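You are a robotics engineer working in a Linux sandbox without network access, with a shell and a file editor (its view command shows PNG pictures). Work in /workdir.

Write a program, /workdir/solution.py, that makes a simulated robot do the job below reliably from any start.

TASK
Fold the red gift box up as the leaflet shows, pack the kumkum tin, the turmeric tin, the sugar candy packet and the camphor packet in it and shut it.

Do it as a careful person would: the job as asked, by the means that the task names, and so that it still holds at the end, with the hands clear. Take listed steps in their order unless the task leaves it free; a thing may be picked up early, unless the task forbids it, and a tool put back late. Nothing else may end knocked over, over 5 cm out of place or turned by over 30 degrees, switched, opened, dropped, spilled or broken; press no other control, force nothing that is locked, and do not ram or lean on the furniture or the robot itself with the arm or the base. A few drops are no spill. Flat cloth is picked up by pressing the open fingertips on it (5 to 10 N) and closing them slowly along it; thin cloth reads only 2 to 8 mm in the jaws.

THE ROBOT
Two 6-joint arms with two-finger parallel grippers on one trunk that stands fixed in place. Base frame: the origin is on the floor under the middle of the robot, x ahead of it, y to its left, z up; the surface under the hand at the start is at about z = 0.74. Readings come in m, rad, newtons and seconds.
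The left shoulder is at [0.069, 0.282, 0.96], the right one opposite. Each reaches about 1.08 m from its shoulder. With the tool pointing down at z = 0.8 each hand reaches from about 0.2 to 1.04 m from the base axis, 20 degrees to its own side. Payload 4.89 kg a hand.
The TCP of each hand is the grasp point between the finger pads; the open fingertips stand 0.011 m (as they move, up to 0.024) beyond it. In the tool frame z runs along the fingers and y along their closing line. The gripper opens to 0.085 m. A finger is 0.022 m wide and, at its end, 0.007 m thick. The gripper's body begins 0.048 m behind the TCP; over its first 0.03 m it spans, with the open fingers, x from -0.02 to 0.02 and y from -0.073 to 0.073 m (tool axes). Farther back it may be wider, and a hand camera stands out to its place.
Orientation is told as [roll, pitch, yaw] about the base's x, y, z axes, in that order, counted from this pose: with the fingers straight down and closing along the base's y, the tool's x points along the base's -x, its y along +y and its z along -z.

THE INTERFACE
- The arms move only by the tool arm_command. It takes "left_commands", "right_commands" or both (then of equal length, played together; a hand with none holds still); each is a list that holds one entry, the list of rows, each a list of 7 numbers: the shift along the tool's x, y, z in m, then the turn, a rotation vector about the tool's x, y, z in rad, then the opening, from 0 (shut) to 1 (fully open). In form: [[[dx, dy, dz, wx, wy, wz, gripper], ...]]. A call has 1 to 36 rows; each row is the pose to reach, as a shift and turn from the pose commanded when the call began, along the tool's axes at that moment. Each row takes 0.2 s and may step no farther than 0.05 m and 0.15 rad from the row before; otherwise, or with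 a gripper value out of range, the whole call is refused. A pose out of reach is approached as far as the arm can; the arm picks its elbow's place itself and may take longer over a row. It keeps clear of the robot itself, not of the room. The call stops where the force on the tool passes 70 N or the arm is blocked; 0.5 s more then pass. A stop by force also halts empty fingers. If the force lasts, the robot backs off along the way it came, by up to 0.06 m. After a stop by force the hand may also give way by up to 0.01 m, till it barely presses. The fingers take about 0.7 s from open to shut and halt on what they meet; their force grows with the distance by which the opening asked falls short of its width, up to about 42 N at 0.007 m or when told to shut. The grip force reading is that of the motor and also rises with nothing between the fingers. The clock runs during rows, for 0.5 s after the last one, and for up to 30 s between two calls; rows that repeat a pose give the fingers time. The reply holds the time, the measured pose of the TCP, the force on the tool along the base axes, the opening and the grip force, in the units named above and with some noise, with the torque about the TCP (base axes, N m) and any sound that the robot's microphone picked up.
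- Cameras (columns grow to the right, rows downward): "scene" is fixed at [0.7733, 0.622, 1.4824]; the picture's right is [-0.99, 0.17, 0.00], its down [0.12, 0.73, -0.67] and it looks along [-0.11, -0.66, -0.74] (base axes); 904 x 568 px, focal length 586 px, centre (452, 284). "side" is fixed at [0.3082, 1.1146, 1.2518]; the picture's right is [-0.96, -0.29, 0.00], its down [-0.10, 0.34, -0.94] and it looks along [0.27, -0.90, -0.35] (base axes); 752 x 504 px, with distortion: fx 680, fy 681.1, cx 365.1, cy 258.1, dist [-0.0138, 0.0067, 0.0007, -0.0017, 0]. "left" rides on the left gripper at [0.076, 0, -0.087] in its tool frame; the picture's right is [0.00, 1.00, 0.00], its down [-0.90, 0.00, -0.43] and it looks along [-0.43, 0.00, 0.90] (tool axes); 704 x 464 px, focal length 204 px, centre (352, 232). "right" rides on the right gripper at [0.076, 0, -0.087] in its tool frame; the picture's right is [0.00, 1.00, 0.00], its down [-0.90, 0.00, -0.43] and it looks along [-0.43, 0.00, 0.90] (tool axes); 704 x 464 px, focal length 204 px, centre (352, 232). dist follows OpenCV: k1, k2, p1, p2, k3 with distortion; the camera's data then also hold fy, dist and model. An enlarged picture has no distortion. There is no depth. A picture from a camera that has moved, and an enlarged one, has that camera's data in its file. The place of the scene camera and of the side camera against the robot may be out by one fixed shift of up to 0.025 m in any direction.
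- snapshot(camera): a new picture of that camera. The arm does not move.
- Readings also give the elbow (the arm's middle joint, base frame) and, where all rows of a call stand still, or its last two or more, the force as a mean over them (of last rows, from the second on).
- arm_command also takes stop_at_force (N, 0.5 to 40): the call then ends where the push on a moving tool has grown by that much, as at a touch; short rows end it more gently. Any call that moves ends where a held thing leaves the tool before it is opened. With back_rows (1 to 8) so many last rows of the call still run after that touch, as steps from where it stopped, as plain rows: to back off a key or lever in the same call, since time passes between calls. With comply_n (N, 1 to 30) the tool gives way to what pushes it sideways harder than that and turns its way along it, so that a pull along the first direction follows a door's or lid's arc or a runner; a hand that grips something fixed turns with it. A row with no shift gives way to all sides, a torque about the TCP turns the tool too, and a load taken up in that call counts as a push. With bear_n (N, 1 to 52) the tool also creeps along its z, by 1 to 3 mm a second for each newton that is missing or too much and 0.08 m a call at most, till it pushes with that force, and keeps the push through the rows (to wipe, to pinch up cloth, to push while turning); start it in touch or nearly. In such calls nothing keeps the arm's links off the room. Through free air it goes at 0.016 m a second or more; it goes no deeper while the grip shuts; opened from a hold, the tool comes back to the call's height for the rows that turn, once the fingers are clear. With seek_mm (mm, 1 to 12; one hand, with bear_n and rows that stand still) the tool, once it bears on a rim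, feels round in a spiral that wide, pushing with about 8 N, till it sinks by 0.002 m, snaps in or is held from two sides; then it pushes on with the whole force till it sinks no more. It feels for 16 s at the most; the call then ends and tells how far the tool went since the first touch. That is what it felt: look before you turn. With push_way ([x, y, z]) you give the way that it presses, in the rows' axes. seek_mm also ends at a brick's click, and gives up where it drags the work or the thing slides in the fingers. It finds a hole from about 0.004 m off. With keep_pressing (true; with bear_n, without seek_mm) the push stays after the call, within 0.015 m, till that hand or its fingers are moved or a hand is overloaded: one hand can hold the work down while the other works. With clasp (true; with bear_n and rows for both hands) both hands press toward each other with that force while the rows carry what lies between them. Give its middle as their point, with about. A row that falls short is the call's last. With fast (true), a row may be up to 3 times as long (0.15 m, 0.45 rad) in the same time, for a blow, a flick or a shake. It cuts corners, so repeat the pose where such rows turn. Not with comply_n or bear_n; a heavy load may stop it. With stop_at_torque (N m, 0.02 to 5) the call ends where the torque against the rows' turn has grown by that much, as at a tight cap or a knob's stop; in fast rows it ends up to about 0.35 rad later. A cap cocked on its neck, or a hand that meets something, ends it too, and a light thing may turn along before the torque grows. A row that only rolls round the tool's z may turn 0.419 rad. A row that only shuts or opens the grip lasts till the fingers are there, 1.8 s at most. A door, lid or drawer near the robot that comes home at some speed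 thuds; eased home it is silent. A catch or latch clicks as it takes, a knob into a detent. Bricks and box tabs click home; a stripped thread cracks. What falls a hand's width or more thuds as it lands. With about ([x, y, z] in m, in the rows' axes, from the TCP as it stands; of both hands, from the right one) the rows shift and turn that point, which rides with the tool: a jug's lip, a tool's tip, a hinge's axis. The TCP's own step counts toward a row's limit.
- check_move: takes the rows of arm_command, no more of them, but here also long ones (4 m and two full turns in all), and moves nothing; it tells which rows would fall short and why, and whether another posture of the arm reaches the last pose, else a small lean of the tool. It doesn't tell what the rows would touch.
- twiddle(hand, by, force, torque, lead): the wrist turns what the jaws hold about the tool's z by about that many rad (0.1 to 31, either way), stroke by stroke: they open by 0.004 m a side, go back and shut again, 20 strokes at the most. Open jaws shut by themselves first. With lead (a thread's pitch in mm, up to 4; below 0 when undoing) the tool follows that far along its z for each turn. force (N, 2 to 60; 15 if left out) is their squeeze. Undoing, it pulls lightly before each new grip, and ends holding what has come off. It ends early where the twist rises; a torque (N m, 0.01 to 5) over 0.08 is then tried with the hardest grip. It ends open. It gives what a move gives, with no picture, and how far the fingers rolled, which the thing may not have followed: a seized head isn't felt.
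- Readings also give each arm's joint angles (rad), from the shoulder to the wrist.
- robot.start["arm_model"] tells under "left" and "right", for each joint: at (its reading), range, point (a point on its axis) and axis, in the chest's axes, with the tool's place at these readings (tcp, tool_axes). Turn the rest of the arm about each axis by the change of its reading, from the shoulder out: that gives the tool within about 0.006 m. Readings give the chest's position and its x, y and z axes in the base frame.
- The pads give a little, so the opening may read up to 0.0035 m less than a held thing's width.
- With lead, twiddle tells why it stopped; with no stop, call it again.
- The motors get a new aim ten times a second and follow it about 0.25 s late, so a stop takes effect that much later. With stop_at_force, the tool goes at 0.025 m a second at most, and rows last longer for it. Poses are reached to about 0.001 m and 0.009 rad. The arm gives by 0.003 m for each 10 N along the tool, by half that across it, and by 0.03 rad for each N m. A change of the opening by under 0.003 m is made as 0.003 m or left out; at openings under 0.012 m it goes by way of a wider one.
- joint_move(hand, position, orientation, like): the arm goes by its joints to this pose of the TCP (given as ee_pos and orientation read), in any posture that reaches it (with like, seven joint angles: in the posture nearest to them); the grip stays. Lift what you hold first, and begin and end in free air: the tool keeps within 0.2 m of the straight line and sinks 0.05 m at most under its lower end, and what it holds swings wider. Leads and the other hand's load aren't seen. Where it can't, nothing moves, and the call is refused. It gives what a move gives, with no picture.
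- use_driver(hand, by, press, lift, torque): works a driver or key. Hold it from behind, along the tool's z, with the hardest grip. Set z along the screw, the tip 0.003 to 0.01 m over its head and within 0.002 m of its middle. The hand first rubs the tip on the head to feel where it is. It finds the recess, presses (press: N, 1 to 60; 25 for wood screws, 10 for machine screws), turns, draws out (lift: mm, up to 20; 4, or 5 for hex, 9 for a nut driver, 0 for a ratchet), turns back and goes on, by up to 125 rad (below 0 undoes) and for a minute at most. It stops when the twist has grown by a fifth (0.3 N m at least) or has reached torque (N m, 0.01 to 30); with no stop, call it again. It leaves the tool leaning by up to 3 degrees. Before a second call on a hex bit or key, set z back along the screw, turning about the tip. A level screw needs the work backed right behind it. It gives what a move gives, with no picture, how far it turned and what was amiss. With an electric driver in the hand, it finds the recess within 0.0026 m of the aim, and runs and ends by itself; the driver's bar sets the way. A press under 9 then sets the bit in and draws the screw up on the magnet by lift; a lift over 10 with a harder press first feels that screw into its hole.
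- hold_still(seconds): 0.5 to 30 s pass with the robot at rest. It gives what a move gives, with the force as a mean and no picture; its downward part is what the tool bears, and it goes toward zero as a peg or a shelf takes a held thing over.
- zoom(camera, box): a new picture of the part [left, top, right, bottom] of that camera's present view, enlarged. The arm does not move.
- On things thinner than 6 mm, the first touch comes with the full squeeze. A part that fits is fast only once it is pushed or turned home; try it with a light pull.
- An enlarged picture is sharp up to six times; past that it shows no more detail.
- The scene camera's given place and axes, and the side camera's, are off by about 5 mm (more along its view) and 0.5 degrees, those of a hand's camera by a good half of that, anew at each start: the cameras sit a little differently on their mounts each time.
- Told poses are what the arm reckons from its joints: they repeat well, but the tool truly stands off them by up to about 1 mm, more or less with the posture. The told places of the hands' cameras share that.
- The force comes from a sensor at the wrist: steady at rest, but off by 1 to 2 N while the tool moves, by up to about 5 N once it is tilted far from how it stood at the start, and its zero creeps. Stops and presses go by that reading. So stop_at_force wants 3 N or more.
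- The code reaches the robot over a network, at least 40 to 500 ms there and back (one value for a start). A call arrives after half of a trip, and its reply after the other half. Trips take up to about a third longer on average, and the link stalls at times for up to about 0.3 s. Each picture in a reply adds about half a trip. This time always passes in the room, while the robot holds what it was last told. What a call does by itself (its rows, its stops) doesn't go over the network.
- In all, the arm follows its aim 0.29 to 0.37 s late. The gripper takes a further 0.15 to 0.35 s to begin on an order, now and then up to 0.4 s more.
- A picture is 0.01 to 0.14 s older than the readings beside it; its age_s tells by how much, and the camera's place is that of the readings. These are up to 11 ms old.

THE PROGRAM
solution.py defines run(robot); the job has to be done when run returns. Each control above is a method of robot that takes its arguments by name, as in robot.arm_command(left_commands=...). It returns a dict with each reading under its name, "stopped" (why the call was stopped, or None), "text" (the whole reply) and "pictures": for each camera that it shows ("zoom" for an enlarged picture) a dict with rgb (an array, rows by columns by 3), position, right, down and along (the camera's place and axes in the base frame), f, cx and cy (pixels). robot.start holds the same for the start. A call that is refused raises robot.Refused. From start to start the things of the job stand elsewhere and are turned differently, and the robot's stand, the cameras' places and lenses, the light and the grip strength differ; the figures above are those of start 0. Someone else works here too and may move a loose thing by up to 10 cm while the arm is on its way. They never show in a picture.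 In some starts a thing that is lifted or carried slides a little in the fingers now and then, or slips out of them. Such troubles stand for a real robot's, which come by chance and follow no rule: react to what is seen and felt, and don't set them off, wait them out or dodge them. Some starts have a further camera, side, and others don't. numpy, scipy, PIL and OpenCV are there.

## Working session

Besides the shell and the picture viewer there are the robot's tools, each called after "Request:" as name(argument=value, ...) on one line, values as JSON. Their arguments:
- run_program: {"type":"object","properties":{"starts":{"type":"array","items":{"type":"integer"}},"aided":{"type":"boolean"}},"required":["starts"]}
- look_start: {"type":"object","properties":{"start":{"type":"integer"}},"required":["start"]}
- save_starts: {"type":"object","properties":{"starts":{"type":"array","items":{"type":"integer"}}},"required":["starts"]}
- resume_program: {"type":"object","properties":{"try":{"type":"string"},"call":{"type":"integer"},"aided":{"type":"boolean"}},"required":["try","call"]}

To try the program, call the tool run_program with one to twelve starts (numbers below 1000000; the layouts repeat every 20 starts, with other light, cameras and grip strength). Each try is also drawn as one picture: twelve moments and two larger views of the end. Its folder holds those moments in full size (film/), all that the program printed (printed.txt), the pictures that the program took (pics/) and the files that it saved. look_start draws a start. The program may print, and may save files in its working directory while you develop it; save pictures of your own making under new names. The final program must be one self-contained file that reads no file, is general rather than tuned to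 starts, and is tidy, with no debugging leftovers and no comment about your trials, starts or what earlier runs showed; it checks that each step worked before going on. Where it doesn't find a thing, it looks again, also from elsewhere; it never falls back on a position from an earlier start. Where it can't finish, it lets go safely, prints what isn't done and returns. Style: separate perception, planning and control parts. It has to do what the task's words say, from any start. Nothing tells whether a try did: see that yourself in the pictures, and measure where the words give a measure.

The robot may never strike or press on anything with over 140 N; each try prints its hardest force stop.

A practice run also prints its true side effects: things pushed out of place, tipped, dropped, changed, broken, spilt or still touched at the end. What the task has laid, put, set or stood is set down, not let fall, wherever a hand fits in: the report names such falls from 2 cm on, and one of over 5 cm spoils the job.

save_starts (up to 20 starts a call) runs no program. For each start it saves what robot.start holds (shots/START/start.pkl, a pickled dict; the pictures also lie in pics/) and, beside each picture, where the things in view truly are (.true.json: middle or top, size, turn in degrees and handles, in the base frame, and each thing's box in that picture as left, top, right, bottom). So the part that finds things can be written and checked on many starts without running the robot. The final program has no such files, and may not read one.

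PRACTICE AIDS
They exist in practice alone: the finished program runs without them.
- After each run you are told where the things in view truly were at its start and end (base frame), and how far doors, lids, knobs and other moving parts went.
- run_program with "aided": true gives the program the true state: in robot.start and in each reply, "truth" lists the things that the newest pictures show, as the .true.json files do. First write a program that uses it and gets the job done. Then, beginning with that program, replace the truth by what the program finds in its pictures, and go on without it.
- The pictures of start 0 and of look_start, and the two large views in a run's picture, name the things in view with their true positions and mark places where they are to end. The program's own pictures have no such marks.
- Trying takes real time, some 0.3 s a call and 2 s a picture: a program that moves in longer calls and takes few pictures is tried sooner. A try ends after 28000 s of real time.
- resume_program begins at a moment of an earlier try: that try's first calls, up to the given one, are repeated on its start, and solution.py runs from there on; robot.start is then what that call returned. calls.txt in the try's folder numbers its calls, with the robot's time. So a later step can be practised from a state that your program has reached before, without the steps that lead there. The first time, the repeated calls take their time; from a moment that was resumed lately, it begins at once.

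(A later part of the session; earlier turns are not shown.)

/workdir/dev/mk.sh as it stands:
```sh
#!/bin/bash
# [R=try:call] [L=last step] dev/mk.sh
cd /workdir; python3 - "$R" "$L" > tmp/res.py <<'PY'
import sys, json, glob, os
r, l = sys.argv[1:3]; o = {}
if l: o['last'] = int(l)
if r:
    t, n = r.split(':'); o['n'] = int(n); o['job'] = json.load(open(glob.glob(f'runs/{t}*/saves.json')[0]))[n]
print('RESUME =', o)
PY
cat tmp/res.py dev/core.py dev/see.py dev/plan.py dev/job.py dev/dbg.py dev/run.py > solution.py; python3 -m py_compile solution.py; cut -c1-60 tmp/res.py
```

Request:
run_program(starts=[19,7,12,0], aided=true)

```text
start 19: the program ran to its end; ended at 171 s after 86 calls; force stops 0; side effects: none; picture: runs/044_start19/film.png
truly, at the start (base frame, m): red gift box middle [0.545, -0.045, 0.741], turned -82.0 degrees; kumkum tin middle [0.494, 0.258, 0.752], turned -173.0 degrees; red gift box inside top [0.549, -0.044, 0.743], turned -82.0 degrees; turmeric tin middle [0.793, 0.18, 0.752], turned -133.0 degrees; sugar candy packet middle [0.529, -0.378, 0.752], turned -49.0 degrees; camphor packet middle [0.72, -0.213, 0.751], turned 140.0 degrees; red gift box right inner wall middle [0.571, -0.225, 0.741], turned to 0.0 degrees (shut 90.0, open 0.0); red gift box right wall top middle [0.567, -0.195, 0.741], turned to 0.0 degrees (shut 90.0, open 0.0); red gift box right outer wall middle [0.562, -0.165, 0.741], turned to -0.0 degrees (shut 90.0, open 0.0); red gift box right front ear middle [0.48, -0.17, 0.741], turned to -0.0 degrees (shut 90.0, open 0.0); red gift box right back ear middle [0.643, -0.147, 0.741], turned to 0.0 degrees (shut 90.0, open 0.0); red gift box left inner wall middle [0.52, 0.135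, 0.741], turned to 0.0 degrees (shut 90.0, open 0.0); red gift box front wall middle [0.462, -0.057, 0.741], turned to 0.0 degrees (shut 90.0, open 0.0); red gift box left back ear middle [0.611, 0.08, 0.741], turned to 0.0 degrees (shut 90.0, open 0.0); red gift box left lid wing middle [0.697, 0.08, 0.741], turned to 0.0 degrees (shut 90.0, open 0.0); red gift box left wall top middle [0.524, 0.105, 0.741], turned to 0.0 degrees (shut 90.0, open 0.0)
truly, at the end (base frame, m): red gift box middle [0.527, -0.002, 0.763], turned -89.0 degrees; kumkum tin middle [0.498, 0.33, 0.752], turned -173.0 degrees; red gift box inside top [0.531, -0.002, 0.763], turned -89.0 degrees; turmeric tin middle [0.758, 0.33, 0.752], turned -133.0 degrees; sugar candy packet middle [0.529, -0.378, 0.752], turned -49.0 degrees; camphor packet middle [0.755, -0.329, 0.751], turned 141.0 degrees; red gift box right front ear middle [0.473, -0.112, 0.814], turned to -39.3 degrees (shut 90.0, open 0.0); red gift box left front ear middle [0.469, 0.106, 0.814], turned to -39.3 degrees (shut 90.0, open 0.0); red gift box left inner wall middle [0.524, 0.18, 0.764], turned to -0.0 degrees (shut 90.0, open 0.0); red gift box right inner wall middle [0.53, -0.184, 0.763], turned to -0.0 degrees (shut 90.0, open 0.0); red gift box right wall top middle [0.529, -0.154, 0.763], turned to -0.0 degrees (shut 90.0, open 0.0); red gift box left wall top middle [0.524, 0.15, 0.763], turned to -0.0 degrees (shut 90.0, open 0.0); red gift box right outer wall middle [0.529, -0.123, 0.763], turned to 0.1 degrees (shut 90.0, open 0.0); red gift box left outer wall middle [0.525, 0.119, 0.763], turned to 0.7 degrees (shut 90.0, open 0.0); red gift box front wall middle [0.486, -0.003, 0.808], turned to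 93.3 degrees (shut 90.0, open 0.0); red gift box right back ear middle [0.607, -0.115, 0.742], turned to 0.2 degrees (shut 90.0, open 0.0)
truly, parts that move: red gift box right inner wall turns from 90 (shut) to 0 (open) degrees: 0 at the start, 0 to 0 on the way, -0 at the end; red gift box right wall top turns from 90 (shut) to 0 (open) degrees: 0 at the start, 0 to 0 on the way, -0 at the end; red gift box right outer wall turns from 90 (shut) to 0 (open) degrees: -0 at the start, -0 to 0.2 on the way, 0.1 at the end; red gift box right front ear turns from 90 (shut) to 0 (open) degrees: -0 at the start, -71.9 to 0.1 on the way, -39.3 at the end; red gift box right back ear turns from 90 (shut) to 0 (open) degrees: 0 at the start, 0 to 0.2 on the way, 0.2 at the end; red gift box left inner wall turns from 90 (shut) to 0 (open) degrees: 0 at the start, 0 to 0 on the way, -0 at the end; red gift box front wall turns from 90 (shut) to 0 (open) degrees: 0 at the start, 0 to 158.9 on the way, 93.3 at the end; red gift box left back ear turns from 90 (shut) to 0 (open) degrees: 0 at the start, 0 to 0.4 on the way, 0.4 at the end
SETBACK 3 lift the back wall the box isn't seen

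start 7: the program ran to its end; ended at 292 s after 154 calls; force stops 0; side effects: gift box is still touched; picture: runs/044_start7/film.png
truly, at the start (base frame, m): red gift box middle [0.515, -0.124, 0.741], turned -135.0 degrees; kumkum tin middle [0.736, 0.232, 0.752], turned 122.0 degrees; red gift box inside top [0.518, -0.127, 0.743], turned -135.0 degrees; turmeric tin middle [0.658, 0.36, 0.752], turned 105.0 degrees; sugar candy packet middle [0.523, -0.383, 0.752], turned 142.0 degrees; camphor packet middle [0.624, -0.425, 0.751], turned 100.0 degrees; red gift box right lid wing middle [0.56, -0.315, 0.741], turned to 0.0 degrees (shut 90.0, open 0.0); red gift box right back ear middle [0.491, -0.263, 0.741], turned to 0.0 degrees (shut 90.0, open 0.0); red gift box lid middle [0.632, -0.242, 0.741], turned to -0.0 degrees (shut 90.0, open 0.0); red gift box back wall middle [0.574, -0.184, 0.741], turned to -0.0 degrees (shut 90.0, open 0.0); red gift box left front ear middle [0.538, 0.016, 0.741], turned to -0.0 degrees (shut 90.0, open 0.0); red gift box tuck flap middle [0.687, -0.298, 0.741], turned to -0.0 degrees (shut 90.0, open 0.0); red gift box right outer wall middle [0.429, -0.209, 0.741], turned to -0.0 degrees (shut 90.0, open 0.0); red gift box right wall top middle [0.407, -0.23, 0.741], turned to 0.0 degrees (shut 90.0, open 0.0); red gift box right inner wall middle [0.385, -0.252, 0.741], turned to 0.0 degrees (shut 90.0, open 0.0); red gift box left inner wall middle [0.644, 0.004, 0.741], turned to 0.0 degrees (shut 90.0, open 0.0)
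truly, at the end (base frame, m): red gift box middle [0.533, 0.002, 0.741], turned -90.0 degrees; kumkum tin middle [0.536, 0.338, 0.752], turned 122.0 degrees; red gift box inside top [0.537, 0.002, 0.743], turned -90.0 degrees; turmeric tin middle [0.658, 0.36, 0.752], turned 105.0 degrees; sugar candy packet middle [0.445, -0.469, 0.752], turned 142.0 degrees; camphor packet middle [0.675, -0.469, 0.751], turned 100.0 degrees; red gift box right front ear middle [0.499, -0.091, 0.769], turned to 83.7 degrees (shut 90.0, open 0.0); red gift box right back ear middle [0.565, -0.09, 0.768], turned to 85.9 degrees (shut 90.0, open 0.0); red gift box front wall middle [0.474, 0.002, 0.769], turned to 86.4 degrees (shut 90.0, open 0.0); red gift box back wall middle [0.59, 0.002, 0.769], turned to 88.6 degrees (shut 90.0, open 0.0); red gift box right outer wall middle [0.532, -0.119, 0.742], turned to 0.1 degrees (shut 90.0, open 0.0); red gift box lid middle [0.592, 0.002, 0.851], turned to 0.1 degrees (shut 90.0, open 0.0); red gift box right wall top middle [0.532, -0.15, 0.742], turned to 0.0 degrees (shut 90.0, open 0.0); red gift box right lid wing middle [0.592, -0.1, 0.853], turned to 0.0 degrees (shut 90.0, open 0.0); red gift box left front ear middle [0.499, 0.093, 0.769], turned to 86.0 degrees (shut 90.0, open 0.0); red gift box left back ear middle [0.565, 0.094, 0.768], turned to 85.4 degrees (shut 90.0, open 0.0)
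truly, parts that move: red gift box right lid wing turns from 90 (shut) to 0 (open) degrees: 0 at the start, 0 to 0 on the way, 0 at the end; red gift box right back ear turns from 90 (shut) to 0 (open) degrees: 0 at the start, -68.6 to 157.6 on the way, 85.9 at the end; red gift box lid turns from 90 (shut) to 0 (open) degrees: -0 at the start, -8 to 17.5 on the way, 0.1 at the end; red gift box back wall turns from 90 (shut) to 0 (open) degrees: -0 at the start, -0 to 159.6 on the way, 88.6 at the end; red gift box left front ear turns from 90 (shut) to 0 (open) degrees: -0 at the start, -69.3 to 157.3 on the way, 86 at the end; red gift box tuck flap turns from 90 (shut) to 0 (open) degrees: -0 at the start, -0 to 4.5 on the way, 0.8 at the end; red gift box right outer wall turns from 90 (shut) to 0 (open) degrees: -0 at the start, -0 to 0.2 on the way, 0.1 at the end; red gift box right wall top turns from 90 (shut) to 0 (open) degrees: 0 at the start, 0 to 0.1 on the way, 0 at the end
SETBACK 8 fold and lock the left side the left outer stands at 49 degrees

start 12: the program ran to its end; ended at 61 s after 37 calls; force stops 1, the hardest at 70 N; side effects: none; picture: runs/044_start12/film.png
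truly, at the start (base frame, m): red gift box middle [0.714, 0.033, 0.741], turned 64.0 degrees; kumkum tin middle [0.961, 0.236, 0.752], turned -112.0 degrees; red gift box inside top [0.71, 0.035, 0.743], turned 64.0 degrees; turmeric tin middle [0.683, 0.284, 0.752], turned -8.0 degrees; sugar candy packet middle [0.879, -0.391, 0.752], turned -152.0 degrees; camphor packet middle [0.653, -0.37, 0.751], turned 19.0 degrees; red gift box right lid wing middle [0.608, 0.199, 0.741], turned to 0.0 degrees (shut 90.0, open 0.0); red gift box right back ear middle [0.69, 0.173, 0.741], turned to 0.0 degrees (shut 90.0, open 0.0); red gift box lid middle [0.564, 0.107, 0.741], turned to -0.0 degrees (shut 90.0, open 0.0); red gift box tuck flap middle [0.494, 0.142, 0.741], turned to -0.0 degrees (shut 90.0, open 0.0); red gift box back wall middle [0.638, 0.071, 0.741], turned to -0.0 degrees (shut 90.0, open 0.0); red gift box right wall top middle [0.781, 0.169, 0.741], turned to 0.0 degrees (shut 90.0, open 0.0); red gift box right inner wall middle [0.794, 0.197, 0.741], turned to 0.0 degrees (shut 90.0, open 0.0); red gift box right outer wall middle [0.767, 0.142, 0.741], turned to -0.0 degrees (shut 90.0, open 0.0); red gift box left lid wing middle [0.518, 0.016, 0.741], turned to 0.0 degrees (shut 90.0, open 0.0); red gift box right front ear middle [0.838, 0.1, 0.741], turned to -0.0 degrees (shut 90.0, open 0.0)
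truly, at the end (base frame, m): red gift box middle [0.762, -0.029, 0.742], turned 2.0 degrees; kumkum tin middle [0.975, 0.16, 0.752], turned -126.0 degrees; red gift box inside top [0.762, -0.025, 0.743], turned 2.0 degrees; turmeric tin middle [0.685, 0.39, 0.752], turned -7.0 degrees; sugar candy packet middle [0.879, -0.391, 0.752], turned -152.0 degrees; camphor packet middle [0.653, -0.37, 0.751], turned 19.0 degrees; red gift box right lid wing middle [0.857, 0.143, 0.742], turned to 0.1 degrees (shut 90.0, open 0.0); red gift box right back ear middle [0.873, 0.059, 0.742], turned to 0.7 degrees (shut 90.0, open 0.0); red gift box right inner wall middle [0.944, -0.021, 0.743], turned to 1.1 degrees (shut 90.0, open 0.0); red gift box right wall top middle [0.914, -0.022, 0.742], turned to 1.2 degrees (shut 90.0, open 0.0); red gift box left front ear middle [0.651, -0.116, 0.742], turned to -0.0 degrees (shut 90.0, open 0.0); red gift box right outer wall middle [0.883, -0.024, 0.742], turned to -0.0 degrees (shut 90.0, open 0.0); red gift box lid middle [0.755, 0.137, 0.742], turned to 0.0 degrees (shut 90.0, open 0.0); red gift box front wall middle [0.765, -0.113, 0.742], turned to 0.2 degrees (shut 90.0, open 0.0); red gift box tuck flap middle [0.751, 0.216, 0.742], turned to -0.0 degrees (shut 90.0, open 0.0); red gift box back wall middle [0.758, 0.055, 0.742], turned to 0.0 degrees (shut 90.0, open 0.0)
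truly, parts that move: red gift box right lid wing turns from 90 (shut) to 0 (open) degrees: 0 at the start, 0 to 0.1 on the way, 0.1 at the end; red gift box right back ear turns from 90 (shut) to 0 (open) degrees: 0 at the start, 0 to 0.8 on the way, 0.7 at the end; red gift box lid turns from 90 (shut) to 0 (open) degrees: -0 at the start, -0 to -0 on the way, 0 at the end; red gift box tuck flap turns from 90 (shut) to 0 (open) degrees: -0 at the start, -0 to -0 on the way, -0 at the end; red gift box back wall turns from 90 (shut) to 0 (open) degrees: -0 at the start, -0 to -0 on the way, 0 at the end; red gift box right wall top turns from 90 (shut) to 0 (open) degrees: 0 at the start, 0 to 1.2 on the way, 1.2 at the end; red gift box right inner wall turns from 90 (shut) to 0 (open) degrees: 0 at the start, 0 to 1.1 on the way, 1.1 at the end; red gift box right outer wall turns from 90 (shut) to 0 (open) degrees: -0 at the start, -0 to -0 on the way, -0 at the end
SETBACK 1 lay the blank out stopped in row 2 (left hand): the force on the tool passed its limit at 70 N (the readings are from after the stop); the commanded pose is now the measured one

start 0: the program ran to its end; ended at 87 s after 50 calls; force stops 1, the hardest at 70 N; side effects: gift box left front ear is still touched; gift box right back ear is still touched; gift box right side is still touched; gift box left side is still touched; picture: runs/044_start0/film.png
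truly, at the start (base frame, m): red gift box middle [0.721, 0.127, 0.741], turned 147.0 degrees; kumkum tin middle [0.549, 0.358, 0.752], turned -55.0 degrees; red gift box inside top [0.718, 0.124, 0.743], turned 147.0 degrees; turmeric tin middle [0.774, 0.337, 0.752], turned -82.0 degrees; sugar candy packet middle [0.494, -0.334, 0.752], turned 161.0 degrees; camphor packet middle [0.541, -0.21, 0.751], turned -175.0 degrees; red gift box right front ear middle [0.669, 0.258, 0.741], turned to -0.0 degrees (shut 90.0, open 0.0); red gift box right inner wall middle [0.567, 0.225, 0.741], turned to 0.0 degrees (shut 90.0, open 0.0); red gift box right wall top middle [0.593, 0.209, 0.741], turned to 0.0 degrees (shut 90.0, open 0.0); red gift box right outer wall middle [0.619, 0.192, 0.741], turned to -0.0 degrees (shut 90.0, open 0.0); red gift box tuck flap middle [0.588, -0.08, 0.741], turned to -0.0 degrees (shut 90.0, open 0.0); red gift box left lid wing middle [0.716, -0.069, 0.741], turned to 0.0 degrees (shut 90.0, open 0.0); red gift box front wall middle [0.766, 0.197, 0.741], turned to 0.0 degrees (shut 90.0, open 0.0); red gift box right back ear middle [0.579, 0.119, 0.741], turned to 0.0 degrees (shut 90.0, open 0.0); red gift box lid middle [0.631, -0.013, 0.741], turned to -0.0 degrees (shut 90.0, open 0.0); red gift box left back ear middle [0.772, -0.005, 0.741], turned to 0.0 degrees (shut 90.0, open 0.0)
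truly, at the end (base frame, m): red gift box middle [0.591, 0.024, 0.742], turned -122.0 degrees; kumkum tin middle [0.549, 0.358, 0.752], turned -55.0 degrees; red gift box inside top [0.595, 0.022, 0.743], turned -122.0 degrees; turmeric tin middle [0.755, 0.421, 0.752], turned -81.0 degrees; sugar candy packet middle [0.494, -0.334, 0.752], turned 161.0 degrees; camphor packet middle [0.614, -0.341, 0.751], turned -175.0 degrees; red gift box right back ear middle [0.601, -0.117, 0.742], turned to 0.2 degrees (shut 90.0, open 0.0); red gift box left front ear middle [0.581, 0.166, 0.742], turned to 0.2 degrees (shut 90.0, open 0.0); red gift box left wall top middle [0.671, 0.154, 0.742], turned to 0.1 degrees (shut 90.0, open 0.0); red gift box right wall top middle [0.512, -0.105, 0.742], turned to 0.0 degrees (shut 90.0, open 0.0); red gift box left outer wall middle [0.655, 0.127, 0.742], turned to -0.0 degrees (shut 90.0, open 0.0); red gift box right outer wall middle [0.528, -0.079, 0.742], turned to -0.0 degrees (shut 90.0, open 0.0); red gift box left inner wall middle [0.687, 0.179, 0.742], turned to 0.0 degrees (shut 90.0, open 0.0); red gift box right inner wall middle [0.496, -0.131, 0.742], turned to 0.0 degrees (shut 90.0, open 0.0); red gift box right lid wing middle [0.68, -0.15, 0.742], turned to 0.0 degrees (shut 90.0, open 0.0); red gift box front wall middle [0.52, 0.068, 0.742], turned to 0.0 degrees (shut 90.0, open 0.0)
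truly, parts that move: red gift box right front ear turns from 90 (shut) to 0 (open) degrees: -0 at the start, -0 to -0 on the way, 0 at the end; red gift box right inner wall turns from 90 (shut) to 0 (open) degrees: 0 at the start, 0 to 0 on the way, 0 at the end; red gift box right wall top turns from 90 (shut) to 0 (open) degrees: 0 at the start, 0 to 0 on the way, 0 at the end; red gift box right outer wall turns from 90 (shut) to 0 (open) degrees: -0 at the start, -0 to -0 on the way, -0 at the end; red gift box tuck flap turns from 90 (shut) to 0 (open) degrees: -0 at the start, -0 to -0 on the way, -0 at the end; red gift box left lid wing turns from 90 (shut) to 0 (open) degrees: 0 at the start, 0 to 0 on the way, 0 at the end; red gift box front wall turns from 90 (shut) to 0 (open) degrees: 0 at the start, 0 to 0 on the way, 0 at the end; red gift box right back ear turns from 90 (shut) to 0 (open) degrees: 0 at the start, 0 to 0.2 on the way, 0.2 at the end
SETBACK 1 lay the blank out stopped in row 17 (right hand): the force on the tool passed its limit at 70 N (the readings are from after the stop); the commanded pose is now the measured one
```

```bash
cd /workdir; grep -v "find_item\| item " runs/044_start12/log.txt | cut -c1-230 | tail -22; echo; tail -12 runs/044_start0/log.txt | cut -c1-260; grep -h -o "stopped[^\n]*\|[^.]*short[^.]*\." runs/044_start{0,12}/texts.txt | sort | uniq -c | cut -c1-300
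```

```text
  [10] move 16s l:[210.6 140.6  43.8] e0.8 F[ 0.6 -1.4  0.6] w58.1 
  [11] move 18s l:[210.6 140.3  15.2] e0.6 F[ 0.7 -1.   0.6] w58.1 
  [12] move 20s l:[210.  141.1  14.5] e0.7 F[ 0.8 -1.1  0.5] w42.3 
  [13] move 22s l:[210.  141.1  49.6] e0.7 F[ 0.8 -0.8 -0.4] w42.3 tur(682,284,787,-8,0) 
  [14] move 24s l:[306.2 185.5  24.7] e0.5 F[-0.  -1.3 -0.1] w42.3 tur(685,390,762,-8,0) 
  [15] move 25s l:[306.2 185.4  14.4] e1.0 F[ 0.2 -0.8  2.9] w42.3 tur(685,390,752,-8,0) 
  [16] move 27s l:[306.  184.8  13.4] e0.5 F[ 0.2 -0.9  0.7] w47.3 tur(685,390,752,-7,0) 
  [17] move 29s l:[298.2 203.3  98.3] e0.5 F[ 0.3 -1.2  0.9] w47.3 
  [18] move 33s l:[159.6 129.4 170.3] e0.5 F[ 0.2  0.3 -0.2] w0.0 r:[-199.1  -48.7  170. ] e0.2 F[ 0.1 -0.5  0. ] w0.0 
  [20] box lr 0.86 err [ 0.4 -0.3] -0.3 
  [21] move 36s r:[-159.2  -73.2   69.7] e0.5 F[ 0.2 -0.2  0.1] w0.0 l:[159.8  73.7  69.6] e0.5 F[0.1 0.6 0.6] w0.0 
  [23] box lr 0.78 err [ 0.5 -0.3] -0.1 
  [24] move 39s r:[-159.2  -73.7   10.4] e0.5 F[-0.  -0.2  0. ] w0.0 l:[159.2  73.3   9.6] e0.5 F[ 0.2 -0.1  0.4] w0.0 
  [25] move 40s r:[-159.3  -73.8    0.9] e2.9 F[-1.3  1.5  7.6] w0.0 l:[159.3  73.2   0.4] e2.4 F[-1.1  2.2  6.3] w0.0 
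  [26] move 48s r:[-179.8   70.9    1.1] e2.2 F[-2.3 -3.4  5.5] w0.0 l:[  46.8 -163.6    2.9] e4.2 F[-0.   1.4  7.5] w0.0 red(760,-29,741,2,0) rt=1 ri=1 rfe=1
  [27] move 50s r:[-184.6   78.3   35.9] e34.1 F[ 0.   0.4 -0.2] w0.0 l:[  53.  -166.9   23.9] e46.2 F[-0.8  0.7  0.7] w0.0 red(762,-29,742,2,0) 
  [28] move 52s l:[-66.9 195.7 122.9] e47.2 F[-0.9  0.3  0.7] w0.0 r:[ -25.7 -203.2  135.8] e34.2 F[-0.1  0.3 -0. ] w0.0 
  [30] box lr 0.86 err [0.9 0.2] 0.5 
  [31] move 56s l:[200.2 258.5  63.4] e46.6 F[ 2.2 -0.2  1.1] w59.2 kum(975,160,752,-126,0) 
  [34] move 58s l:[211.7 185.9  64.4] e45.6 F[ 1.4 -0.3  0.8] w59.2 
  [37] move 60s l:[217.2 181.2   3.2] e0.0 F[ 0.6 -0.4  1.3] w59.2  STOP stopped in row 2 (left hand): the force on the too
SETBACK stopped in row 2 (left hand): the force on the tool passed its limit at 70 N (the readings are from after the stop); the commanded pose is now the measured one

  [37] move 66s r:[-126.7   78.2    1.8] e4.9 F[-8.5 -0.1  4.3] w0.0 l:[195.1 160.1   0.5] e1.7 F[ 8.1 -4.8 10.9] w0.0 red(627,45,742,-176,0) 
  [38] move 68s r:[-130.4   75.1   68.7] e1.4 F[ 0.4 -0.4 -0.5] w0.0 l:[201.6 163.5  68.7] e1.5 F[0.1 0.1 0. ] w0.0 red(627,45,742,-175,0) 
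  [39] move 71s l:[  25.7 -202.6  169.5] e1.0 F[ 0.7 -0.   0.8] w0.0 r:[ 64.  194.5 169.5] e0.6 F[ 0.9 -0.   0.2] w0.0 
  [41] box lr 0.85 err [0.2 0.4] -0.2 
  [42] move 74s l:[  27.7 -202.3  169.7] e0.9 F[ 0.5 -0.4  0.6] w0.0 r:[ 60.8 195.5 169.4] e1.0 F[ 0.3 -0.9 -0.2] w0.0 
  [44] box lr 0.85 err [0.3 0.5] -0.2 
  [45] move 78s r:[154.   78.8  68.8] e1.3 F[ 0.1 -0.4  0.3] w0.0 l:[-154.9  -78.2   68.9] e1.2 F[-0.1 -0.2  0.5] w0.0 
  [47] box lr 0.69 err [0.7 0.3] -0.1 
  [48] move 81s r:[154.   78.9   9.2] e1.1 F[0.4 0.4 0.6] w0.0 l:[-155.2  -78.2    9.2] e1.1 F[0.4 0.1 0.8] w0.0 
  [49] move 83s r:[154.   79.1   1.8] e3.9 F[ 2.   1.2 11.2] w0.0 l:[-155.1  -78.2    0.9] e3.0 F[ 1.9 -1.3  7.8] w0.0 
  [50] move 87s r:[ 69.3 176.7   1.7] e0.0 F[0.6 1.7 0.9] w0.0 l:[   5.2 -142.9    1. ] e0.0 F[ 0.3 -1.4  0.4] w0.0 red(591,24,742,-122,0)  STOP stopped in row 17 (right hand): the force on the t
SETBACK stopped in row 17 (right hand): the force on the tool passed its limit at 70 N (the readings are from after the stop); the commanded pose is now the measured one
      1 left hand out of reach, approached as far as the arm can: row 2 (row 2: joint 3 at its end (1 is at the shoulder); short by 0.
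      3 stopped i
```

```bash
cd /workdir; awk '/^--- 26 /,/^--- 29 /' runs/044_start12/texts.txt | grep -v "torque\|chest\|grip" | cut -c1-420; echo; awk '/^--- 49 /,/^--- 51 /' runs/044_start0/texts.txt | grep -v "chest\|grip" | cut -c1-300;  awk '/^--- 37 /,/^--- 38 /' runs/044_start0/texts.txt | grep -v "chest\|grip" | cut -c1-300
```

```text
--- 26 arm_command
time_s: 48.2
left_ee_pos: [0.8818, 0.0028, 0.7658]
left_orientation: [-0.005, -0.003, -0.098]
left_force: [-1.3, 0.6, 7.5]
left_joint angles: [0.323, 1.41, 0.0, 0.215, 1.628, 1.567, 0.225]
left_elbow: [0.4559, 0.2801, 1.028]
right_ee_pos: [0.5711, -0.0965, 0.764]
right_orientation: [0.0, -0.005, -0.096]
right_force: [2.0, -3.6, 5.5]
right_joint angles: [0.342, 0.606, 0.0, 1.854, 2.464, 1.573, 0.438]
right_elbow: [0.2862, -0.332, 1.3092]
left joints allow a turn about the tool's z of: [3.142, -2.793]
right joints allow a turn about the tool's z of: [2.618, -3.491]
--- 27 arm_command
time_s: 49.5
left_ee_pos: [0.8875, 0.0069, 0.7868]
left_orientation: [-0.003, -0.003, -0.096]
left_force: [-1.0, -0.4, 0.7]
left_joint angles: [0.316, 1.475, 0.0, 0.026, 1.504, 1.567, 0.222]
left_elbow: [0.4599, 0.2821, 1.0009]
left hand out of reach, approached as far as the arm can: row 2 (row 2: joint 3 at its end (1 is at the shoulder); short by 0.012 m and 0.0 rad)
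right_ee_pos: [0.5624, -0.0977, 0.7988]
right_orientation: [0.004, -0.004, -0.096]
right_force: [-0.3, 0.2, -0.2]
right_joint angles: [0.344, 0.527, 0.0, 1.866, 2.396, 1.569, 0.44]
right_elbow: [0.2589, -0.3411, 1.3271]
left joints allow a turn about the tool's z of: [3.142, -2.793]
right joints allow a turn about the tool's z of: [2.618, -3.491]
--- 28 arm_command
time_s: 52.5
left_ee_pos: [0.6786, 0.1556, 0.8858]
left_orientation: [-0.005, -0.004, 0.0]
left_force: [-0.3, -0.1, 0.7]
left_mean force: [-0.9, 0.41, 0.71]
left_joint angles: [0.202, 0.541, 0.0, 1.555, 2.101, 1.566, 0.202]
left_elbow: [0.2731, 0.3691, 1.3238]
right_ee_pos: [0.6812, -0.2456, 0.8987]
right_orientation: [0.003, -0.002, -0.003]
right_force: [-0.1, 0.2, 0.2]
right_mean force: [-0.08, 0.28, -0.04]
right_joint angles: [0.063, 0.469, 0.0, 1.63, 2.103, 1.567, 0.066]
right_elbow: [0.2521, -0.401, 1.3387]
left joints allow a turn about the tool's z of: [3.142, -2.793]
right joints allow a turn about the tool's z of: [2.967, -2.967]
--- 29 snapshot

--- 49 arm_command
time_s: 82.6
left_ee_pos: [0.7748, 0.1353, 0.7638]
left_orientation: [0.003, 0.002, -1.484]
left_force: [-2.0, 1.1, 7.8]
left_ft_torque: [-0.08, 0.0, 0.02]
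left_joint angles: [0.204, 0.899, 0.0, 1.267, 2.168, 1.574, -1.278]
left_elbow: [0.3841, 0.346, 1.2251]
right_ee_pos: [0.4799, -0.0472, 0.7647]
right_orientation: [-0.001, -0.002, -1.487]
right_force: [-1.9, -1.4, 11.2]
right_ft_torque: [-0.03, 0.06, 0.05]
right_joint angles: [0.485, 0.538, 0.0, 1.983, 2.517, 1.573, 1.972]
right_elbow: [0.249, -0.3121, 1.3252]
left joints allow a turn about the tool's z of: [1.745, -4.189]
right joints allow a turn about the tool's z of: [1.047, -4.887]
--- 50 arm_command
time_s: 86.7
left_ee_pos: [0.6095, 0.1862, 0.7639]
left_orientation: [0.012, 0.0, -0.546]
left_force: [-0.4, 1.4, 0.4]
left_ft_torque: [0.05, -0.1, -0.02]
left_joint angles: [0.182, 0.593, 0.0, 1.876, 2.473, 1.583, -0.365]
left_elbow: [0.2928, 0.3699, 1.312]
right_ee_pos: [0.5726, -0.1372, 0.7646]
right_orientation: [-0.012, 0.0, -0.562]
right_force: [-0.5, -1.7, 0.9]
right_ft_torque: [-0.1, -0.13, 0.01]
right_joint angles: [0.276, 0.576, 0.0, 1.902, 2.468, 1.58, 0.84]
right_elbow: [0.281, -0.3499, 1.316]
left joints allow a turn about the tool's z of: [2.618, -3.316]
right joints allow a turn about the tool's z of: [2.094, -3.84]
stops so far: 1, the hardest at 70 N
stopped in row 17 (right hand): the force on the tool passed its limit at 70 N (the readings are from after the stop); the commanded pose is now the measured one
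--- 37 arm_command
time_s: 66.4
left_ee_pos: [0.4696, 0.0966, 0.7634]
left_orientation: [0.01, 0.002, 0.096]
left_force: [-4.3, 8.4, 10.9]
left_ft_torque: [0.12, 0.1, 0.06]
left_joint angles: [0.412, 0.48, 0.0, 2.094, 2.567, 1.58, 0.508]
left_elbow: [0.2371, 0.3351, 1.337]
right_ee_pos: [0.7847, -0.0071, 0.7647]
right_orientation: [-0.007, -0.004, 0.096]
right_force: [7.2, -4.5, 4.3]
right_ft_torque: [-0.15, -0.08, 0.06]
right_joint angles: [0.36, 1.047, 0.0, 0.96, 2.009, 1.58, 0.262]
right_elbow: [0.402, -0.284, 1.1721]
left joints allow a turn about the tool's z of: [3.491, -2.443]
right joints allow a turn about the tool's z of: [2.793, -3.316]
--- 38 arm_command
```

View /workdir/runs/044_start12/film.png

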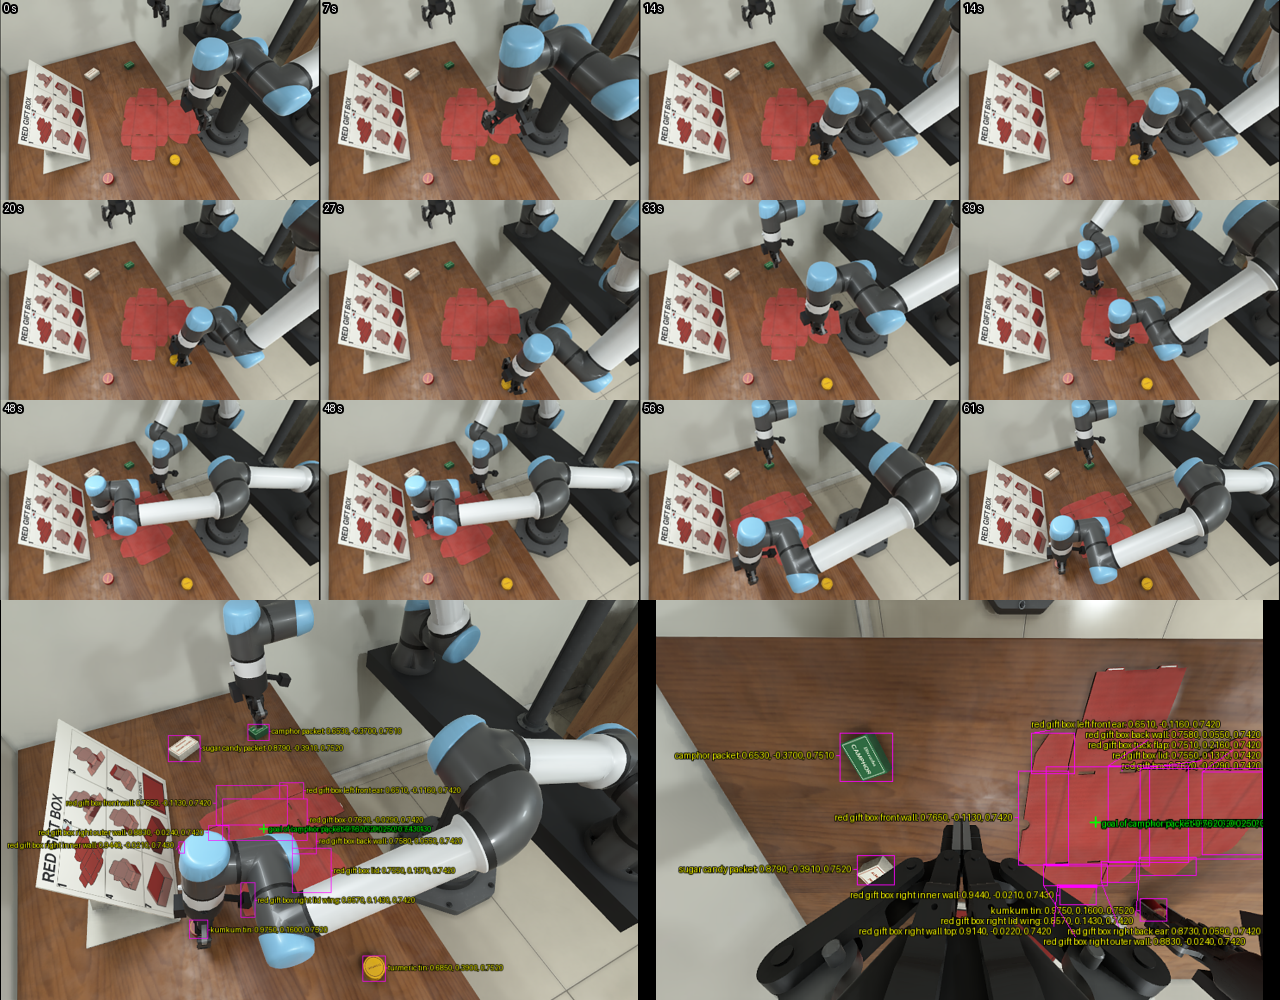

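```bash
cd /workdir; sed -n '/^== 2/,$p' runs/044_start19/log.txt | cut -c1-200; echo; sed -n '/^== 3/,$p' runs/044_start7/log.txt | cut -c1-190
```

```text
== 2 fold the front wall (call 52)
  [53] move 96s l:[ -9.5  14.5 100.3] e0.7 F[-0.1  0.   0.4] w0.0 
  [54] move 98s r:[199.1 -47.  169.8] e0.8 F[-0.3  0.8  0.1] w0.0 
  [55] box r 0.82 err [-1.3  2.6] 0.4 
  [56] move 100s l:[-9.7 15.5 10.9] e0.6 F[0.2 0.4 0.4] w0.0 
  [57] move 102s l:[-9.5 15.5  1. ] e6.5 F[-2.3 -5.7 18.2] w0.0 red(517,-1,741,-90,0) 
  [58] move 104s r:[  24.3 -124.    11.7] e0.8 F[-0.4 -0.5 -0.8] w0.0 red(518,-1,741,-90,0) 
  [59] move 107s r:[  24.  -108.9  -18.6] e1.7 F[ 0.3 -1.3 -1.1] w0.0 
  [60] move 113s r:[ 24.3 -27.9  31.8] e3.1 F[ 0.  -9.1  1.9] w0.0 red(520,-2,741,-89,0) rfe=-4 f=137 lfe=-4
  [61] move 117s r:[ 24.2 -15.7  20.5] e8.7 F[  3.  -11.4  19.9] w0.0 red(523,-2,741,-89,0) rfe=-69 f=158 lo=1 lfe=-69
  [62] wait 122s r:[ 24.1 -15.5  20.4] e8.6 F[  3.  -11.2  19.9] w0.0 rfe=-72 lfe=-72
  [63] move 125s r:[  23.7 -102.7   99.8] e1.0 F[-0.1 -0.3 -1.4] w0.0 rfe=-39 f=93 lfe=-39
  [64] move 128s l:[-199.4  -45.   170. ] e0.6 F[0.3 0.2 0. ] w0.0 red(522,-2,742,-89,0) 
  [65] move 130s l:[-199.5  -44.8  170. ] e0.6 F[ 0.6 -0.  -0.1] w0.0 r:[199.7 -45.7 170.5] e0.9 F[0.2 0.  0. ] w0.0 
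  [67] box lr 0.85 err [-2.9  1.1] 0.2 f=92(93)
== 3 lift the back wall (call 67)
  [68] move 134s l:[ -0.1 -19.8  99.3] e0.7 F[-0.3  0.1  1.1] w0.0 
  [69] move 136s r:[199.8 -45.6 169.9] e0.7 F[-0.1  0.1  0.2] w0.0 
  [70] box r 0.92 err [-2.6  1.1] 0.1 f=91(93)
  [71] move 138s l:[  0.1 -19.8  10.3] e0.7 F[-0.2  0.6  1. ] w0.0 
  [72] move 140s l:[  0.1 -19.3   1.5] e7.0 F[-1.9 -2.6 19.1] w0.0 red(522,-2,741,-89,0) 
  [73] move 144s r:[-25.2 278.7   9.5] e0.7 F[0.2 0.5 0.1] w59.5 
  [74] move 145s r:[-25.3 277.9   2.5] e4.6 F[ 0.5 -2.7  9.5] w60.0 
  [75] move 147s r:[-24.8 269.4   2.7] e2.0 F[-0.5  8.6  2.2] w59.5 
  [76] move 150s r:[-24.6 264.5  49.1] e1.9 F[-2.   5.4  0. ] w59.5 lid=7 b=6 tuck=2
  [77] move 152s r:[ 38.1 265.2  24. ] e1.1 F[-0.1  1.1 -0.6] w59.5 
  [78] move 156s r:[ 37.3 132.8 185.7] e0.8 F[-0.7  1.  -1. ] w59.5 lid=13 b=59 tuck=4
  [79] move 158s r:[ 29.5 268.5 137.7] e1.1 F[-1.4 -0.1 -0.5] w59.5 b=21 tuck=1
  [80] move 161s l:[-199.2  -45.5  170.1] e1.0 F[ 0.3 -0.1 -0.1] w0.0 red(527,-2,763,-89,22) lid=-0
  [81] move 165s l:[-199.2  -45.1  169.9] e0.8 F[ 0.  -0.1 -0.2] w0.0 r:[199.5 -44.9 169.8] e0.5 F[0.2 0.1 0.1] w0.0 
  [83] box lr 0.38 None 
  [84] move 169s l:[-199.4  -45.7  300.2] e1.0 F[-0.3 -0.5  0.4] w0.0 r:[199.4 -45.3 300.2] e0.7 F[-0.  -0.5  0.6] w0.0 
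  [86] box lr 0.45 None 
SETBACK the box isn't seen

== 3 lift the back wall (call 67)
  [68] move 114s l:[  1.6 -19.7 100.6] e1.7 F[0.3 0.5 0.6] w0.0 
  [69] move 116s r:[199.7 -45.2 169.5] e0.6 F[-0.1  0.3  0. ] w0.0 
  [70] box r 0.87 err [-2.2  0.8] -0.6 f=92(92)
  [71] move 117s l:[  2.  -19.6  11.5] e2.1 F[ 0.9 -0.   0.4] w0.0 
  [72] move 119s l:[  2.4 -18.7   1.5] e7.5 F[ 0.9 -0.2 15.7] w0.0 red(469,-1,741,-88,0) 
  [73] move 122s r:[-25.3 278.7  10.3] e0.5 F[ 0.   0.8 -0.2] w60.0 
  [74] move 124s r:[-25.2 278.9   0.6] e2.6 F[ 0.7 -1.1  4.7] w60.5 
  [75] move 125s r:[-25.6 269.4   0.9] e2.1 F[-1.6  5.6  0.7] w60.5 
  [76] move 127s r:[-25.1 263.9  48.2] e1.2 F[0.8 4.7 0. ] w60.0 lid=7 b=7 tuck=2
  [77] move 129s r:[ 37.8 265.5  22.6] e0.6 F[ 0.   1.  -0.4] w60.0 lid=6
  [78] move 132s r:[ 37.6 132.9 183.8] e0.4 F[0.5 1.7 0.1] w60.0 lid=18 b=55 tuck=4
  [79] move 135s r:[ 30.  268.8 138.6] e0.5 F[0.5 0.5 0.2] w60.0 b=21 tuck=1
  [80] move 137s l:[-198.6  -45.1  169.8] e1.4 F[-0.1 -0.3  0.3] w0.0 red(469,-1,742,-88,0) lid=5
  [81] move 140s l:[-198.3  -45.1  169.5] e1.8 F[ 0.1 -0.3  0.3] w0.0 r:[199.8 -45.6 169.9] e0.7 F[ 0.4 -0.4  0. ] w0.0 
  [83] box lr 0.77 err [-0.2 -0.2] -0.4 b=23(21) f=93(92) lid=2(5)
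== 4 fold the back wall (call 83)
  [84] move 143s l:[-138.8  -19.8   99.6] e1.3 F[1.  0.2 0.7] w0.0 
  [85] move 144s r:[199.5 -45.5 170. ] e0.7 F[-0.1  0.5 -0.3] w0.0 
  [86] box r 0.84 err [-1.2  0.7] -0.5 f=93(92) b=23(21) lid=2(5)
  [87] move 146s l:[-138.   -19.1   11.3] e2.2 F[0.8 0.1 1. ] w0.0 
  [88] move 147s l:[-137.9  -19.4    1.6] e7.4 F[ 0.7 -2.  22.6] w0.0 lo=-0 lt=1
  [89] move 153s r:[ 29.8 -66.5 151.2] e0.4 F[0.1 1.2 0. ] w60.5 red(468,-1,742,-89,0) lid=14 tuck=2
  [90] move 155s r:[-0.1 29.4 37.4] e1.0 F[-0.1  0.8  2.9] w60.7 red(468,-1,741,-89,0) lid=5 b=128
  [91] move 160s r:[-0.8 17.9 23.6] e13.3 F[ 2.   8.3 27.2] w65.3 rbe=-28 b=150 lbe=-28
  [92] wait 166s r:[-0.7 14.8 18.1] e7.0 F[ 1.8  4.6 22.1] w61.7 rbe=-69 lid=-8 b=160 lbe=-69 f=81
  [94] move 170s r:[200.3 119.5  91.6] e0.8 F[-0.7  0.1 -0.3] w0.0 red(468,-1,742,-89,0) rbe=-32 lid=0 b=93 lbe=-32
  [95] move 172s l:[-199.3  -45.4  169.8] e0.8 F[-0.1 -0.3  0. ] w0.0 red(468,0,742,-89,0) 
  [96] move 174s l:[-199.4  -45.2  169.5] e0.8 F[-0.3 -0.5 -0. ] w0.0 r:[200.5 -44.3 170.2] e0.9 F[ 0.2 -0.6  0.2] w0.0 
  [98] box lr 0.73 err [ 0.3 -0.2] 0.2 b=91(93) lid=3(0) f=85(81)
== 5 move the box off the edge (call 98)
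  [99] move 177s r:[  0.3 -72.4  12.4] e0.6 F[-0.5 -0.2 -0.5] w79.7 
  [100] move 180s r:[ 0.5  4.4 11.3] e0.8 F[-0.6 -0.3 -0.4] w79.7 red(531,1,741,-90,0) b=88 f=86
  [101] move 181s r:[ -0.2 -72.7 101.8] e0.3 F[-0.1  0.2 -0.6] w79.7 tuck=1
  [102] move 184s l:[-200.1  -45.6  169. ] e1.2 F[0.1 0.1 0.2] w0.0 r:[199.9 -44.3 169.8] e0.7 F[ 0.5 -0.1  0.1] w0.0 
  [104] box lr 0.82 err [0.9 0.4] 0.0 f=88(86) b=87(88) lid=1(0)
== 6 fold the right ears (call 104)
  [105] move 187s l:[-47.7  -4.9  99.6] e0.5 F[ 0.1 -0.2  0.5] w0.0 
  [106] move 188s r:[199.9 -44.4 169.9] e0.6 F[-0.  -0.1  0. ] w0.0 
  [107] box r 0.84 err [-0.1  1.2] -0.1 f=89(86) b=88(88) lid=1(0)
  [108] move 190s l:[-48.3  -4.9   9.8] e1.2 F[ 0.2 -0.2  0.2] w0.0 
  [109] move 192s l:[-48.5  -4.7   2.8] e8.3 F[-2.5 -5.3 22.1] w0.0 
  [110] move 196s r:[ 118.6 -115.4   16.6] e0.9 F[ 0.4  0.9 -0.2] w0.0 
  [111] move 197s r:[121.2 -59.2  16.9] e0.3 F[ 0.3 -0.5 -0.4] w0.0 rfe=23 f=88
  [112] move 200s r:[ 60.9 -30.4  16.8] e0.7 F[1.1 1.1 0.1] w0.0 rfe=154
  [113] wait 201s r:[ 61.  -30.6  17.1] e0.6 F[ 1.   1.2 -0.3] w0.0 f=86
  [114] move 203s r:[175.3 -28.3  30.5] e0.7 F[ 0.6  0.3 -0.5] w0.0 rfe=84
  [115] move 206s r:[117.8 117.1  17.1] e1.1 F[ 0.8  0.6 -0.1] w0.0 red(532,1,741,-90,0) 
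  [116] move 207s r:[121.9  60.9  16.8] e1.6 F[-0.   1.6 -0.2] w0.0 rbe=16
  [117] move 210s r:[60.9 32.  17.2] e0.8 F[1.4 0.  0.2] w0.0 rbe=158 b=85
  [118] wait 211s r:[60.9 31.9 17.2] e0.8 F[ 1.4 -0.1  0. ] w0.0 
  [119] move 213s r:[175.1  29.6  29.6] e1.0 F[ 0.4  0.5 -0.6] w0.0 rbe=86
  [120] move 216s r:[200.5 -44.2 169.7] e1.0 F[ 0.5 -0.2 -0.2] w0.0 
  [121] box r 0.85 err [ 0.5 -0.1] -0.2 rfe=87(84) rbe=87(86) f=88(86) b=84(85) lid=-0(0)
== 7 fold the left ears (call 121)
  [122] move 220s l:[-199.8  -45.4  169.2] e0.9 F[0.1 0.  0.2] w0.0 red(531,1,741,-90,0) 
  [123] move 223s r:[ 48.1  -4.4 100. ] e0.6 F[-0.1  0.8  0.1] w0.0 
  [124] move 224s l:[-199.8  -45.4  169.2] e1.0 F[-0.1  0.2  0.1] w0.0 
  [125] box l 0.93 err [ 1.  -0.4] 0.1 f=89(86) b=83(85) lid=1(0)
  [126] move 226s r:[48.3 -4.4 11.3] e0.8 F[-0.6  0.3 -0.1] w0.0 
  [127] move 227s r:[48.2 -3.8  2.3] e7.8 F[ 1.9 -4.5 20.2] w0.0 
  [128] move 231s l:[-118.  -115.8   16.2] e0.8 F[ 0.6 -0.1  0.6] w0.0 red(532,1,741,-90,0) 
  [129] move 233s l:[-121.6  -59.2   15.8] e1.3 F[ 0.7 -0.8  0.8] w0.0 lfe=20
  [130] move 236s l:[-60.8 -30.6  15.8] e1.3 F[-0.6  0.1  1.2] w0.0 lfe=157
  [131] wait 237s l:[-60.8 -30.6  15.7] e1.4 F[-0.4  0.3  1.4] w0.0 
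  [132] move 239s l:[-175.8  -29.1   29.1] e1.3 F[-0.2 -0.2  0.8] w0.0 lfe=86
  [133] move 241s l:[-118.4  116.6   16.3] e1.0 F[ 0.5 -0.2  0.8] w0.0 
  [134] move 243s l:[-121.5   59.7   16.3] e0.8 F[0.3 0.7 0.1] w0.0 lbe=23
  [135] move 246s l:[-60.8  32.   15.8] e1.4 F[ 0.8 -1.5  0.5] w0.0 b=86 lbe=155
  [136] wait 247s l:[-60.9  31.6  16.1] e1.1 F[ 0.3 -1.1 -0.2] w0.0 lbe=154
  [137] move 249s l:[-175.5   28.5   29.2] e1.0 F[ 0.6 -0.4  0.3] w0.0 b=85 lbe=84
  [138] move 253s l:[-174.9   90.4   35.6] e0.6 F[-0.1 -0.3  1. ] w0.0 b=91
  [139] move 257s l:[-174.4  -90.5   34.8] e1.4 F[ 0.9 -0.4  0.4] w0.0 
  [140] move 260s l:[-198.9  -45.3  169. ] e1.5 F[-1.1 -1.1  0.2] w0.0 
  [141] box l 0.70 err [ 0.8 -0.8] 0.2 lfe=87(86) lbe=95(84) f=89(86) b=84(91) lid=2(0)
== 8 fold and lock the left side (call 141)
  [142] move 263s l:[-216.2   16.1    9.1] e0.9 F[-0.6 -0.9  0.8] w43.7 
  [143] move 265s l:[-216.    16.1    1.1] e3.2 F[-0.8 -1.8 11.2] w44.4 
  [144] move 266s l:[-208.1   16.2    1.3] e3.1 F[-10.8  -1.2   5.6] w43.7 
  [145] move 268s l:[-202.2   16.1   31.2] e1.4 F[-5.1 -0.5  0.4] w43.7 li=10 lo=5 lt=11
  [146] move 270s l:[-204.1  -32.1    7.5] e1.6 F[ 0.5 -2.9 -1.2] w43.9 li=6 lo=9 lt=7
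  [147] move 277s l:[-98.4  -3.4  92.9] e1.4 F[-0.1  0.2  0.6] w52.3 b=89 lfe=89 li=3 lo=88 lt=4
  [148] move 281s l:[-70.6  -3.2  19.6] e1.2 F[-0.8  0.9  4.1] w24.7 li=59 lbe=90 lo=90 lt=99
  [149] move 284s l:[-86.7  -3.1  20.2] e3.6 F[ 6.8 -0.1  4.2] w18.7 red(532,2,741,-90,0) li=84 lo=89 lt=83
  [150] move 288s l:[-87.4  -3.8  64.2] e1.0 F[-0.3  0.   0.4] w0.0 lfe=86 li=52 lbe=86 lo=50 lt=64
  [151] move 289s l:[-86.1  -4.3  59.8] e9.0 F[-0.2 -5.3 23.6] w0.0 red(533,2,741,-90,0) lfe=88 li=63 lo=52 lt=57
  [152] move 290s l:[-89.3  -4.5  88.5] e1.7 F[-0.5 -0.6 -0.2] w0.0 lfe=86 li=44 lo=51 lt=53
  [153] move 292s l:[-198.8  -45.2  168.7] e1.8 F[-1.  -0.9  0.3] w0.0 
  [154] box l 0.86 err [ 0.5 -1. ] -0.1 lo=49(51) f=89(86) b=86(89) lid=4(0)
SETBACK the left outer stands at 49 degrees
```

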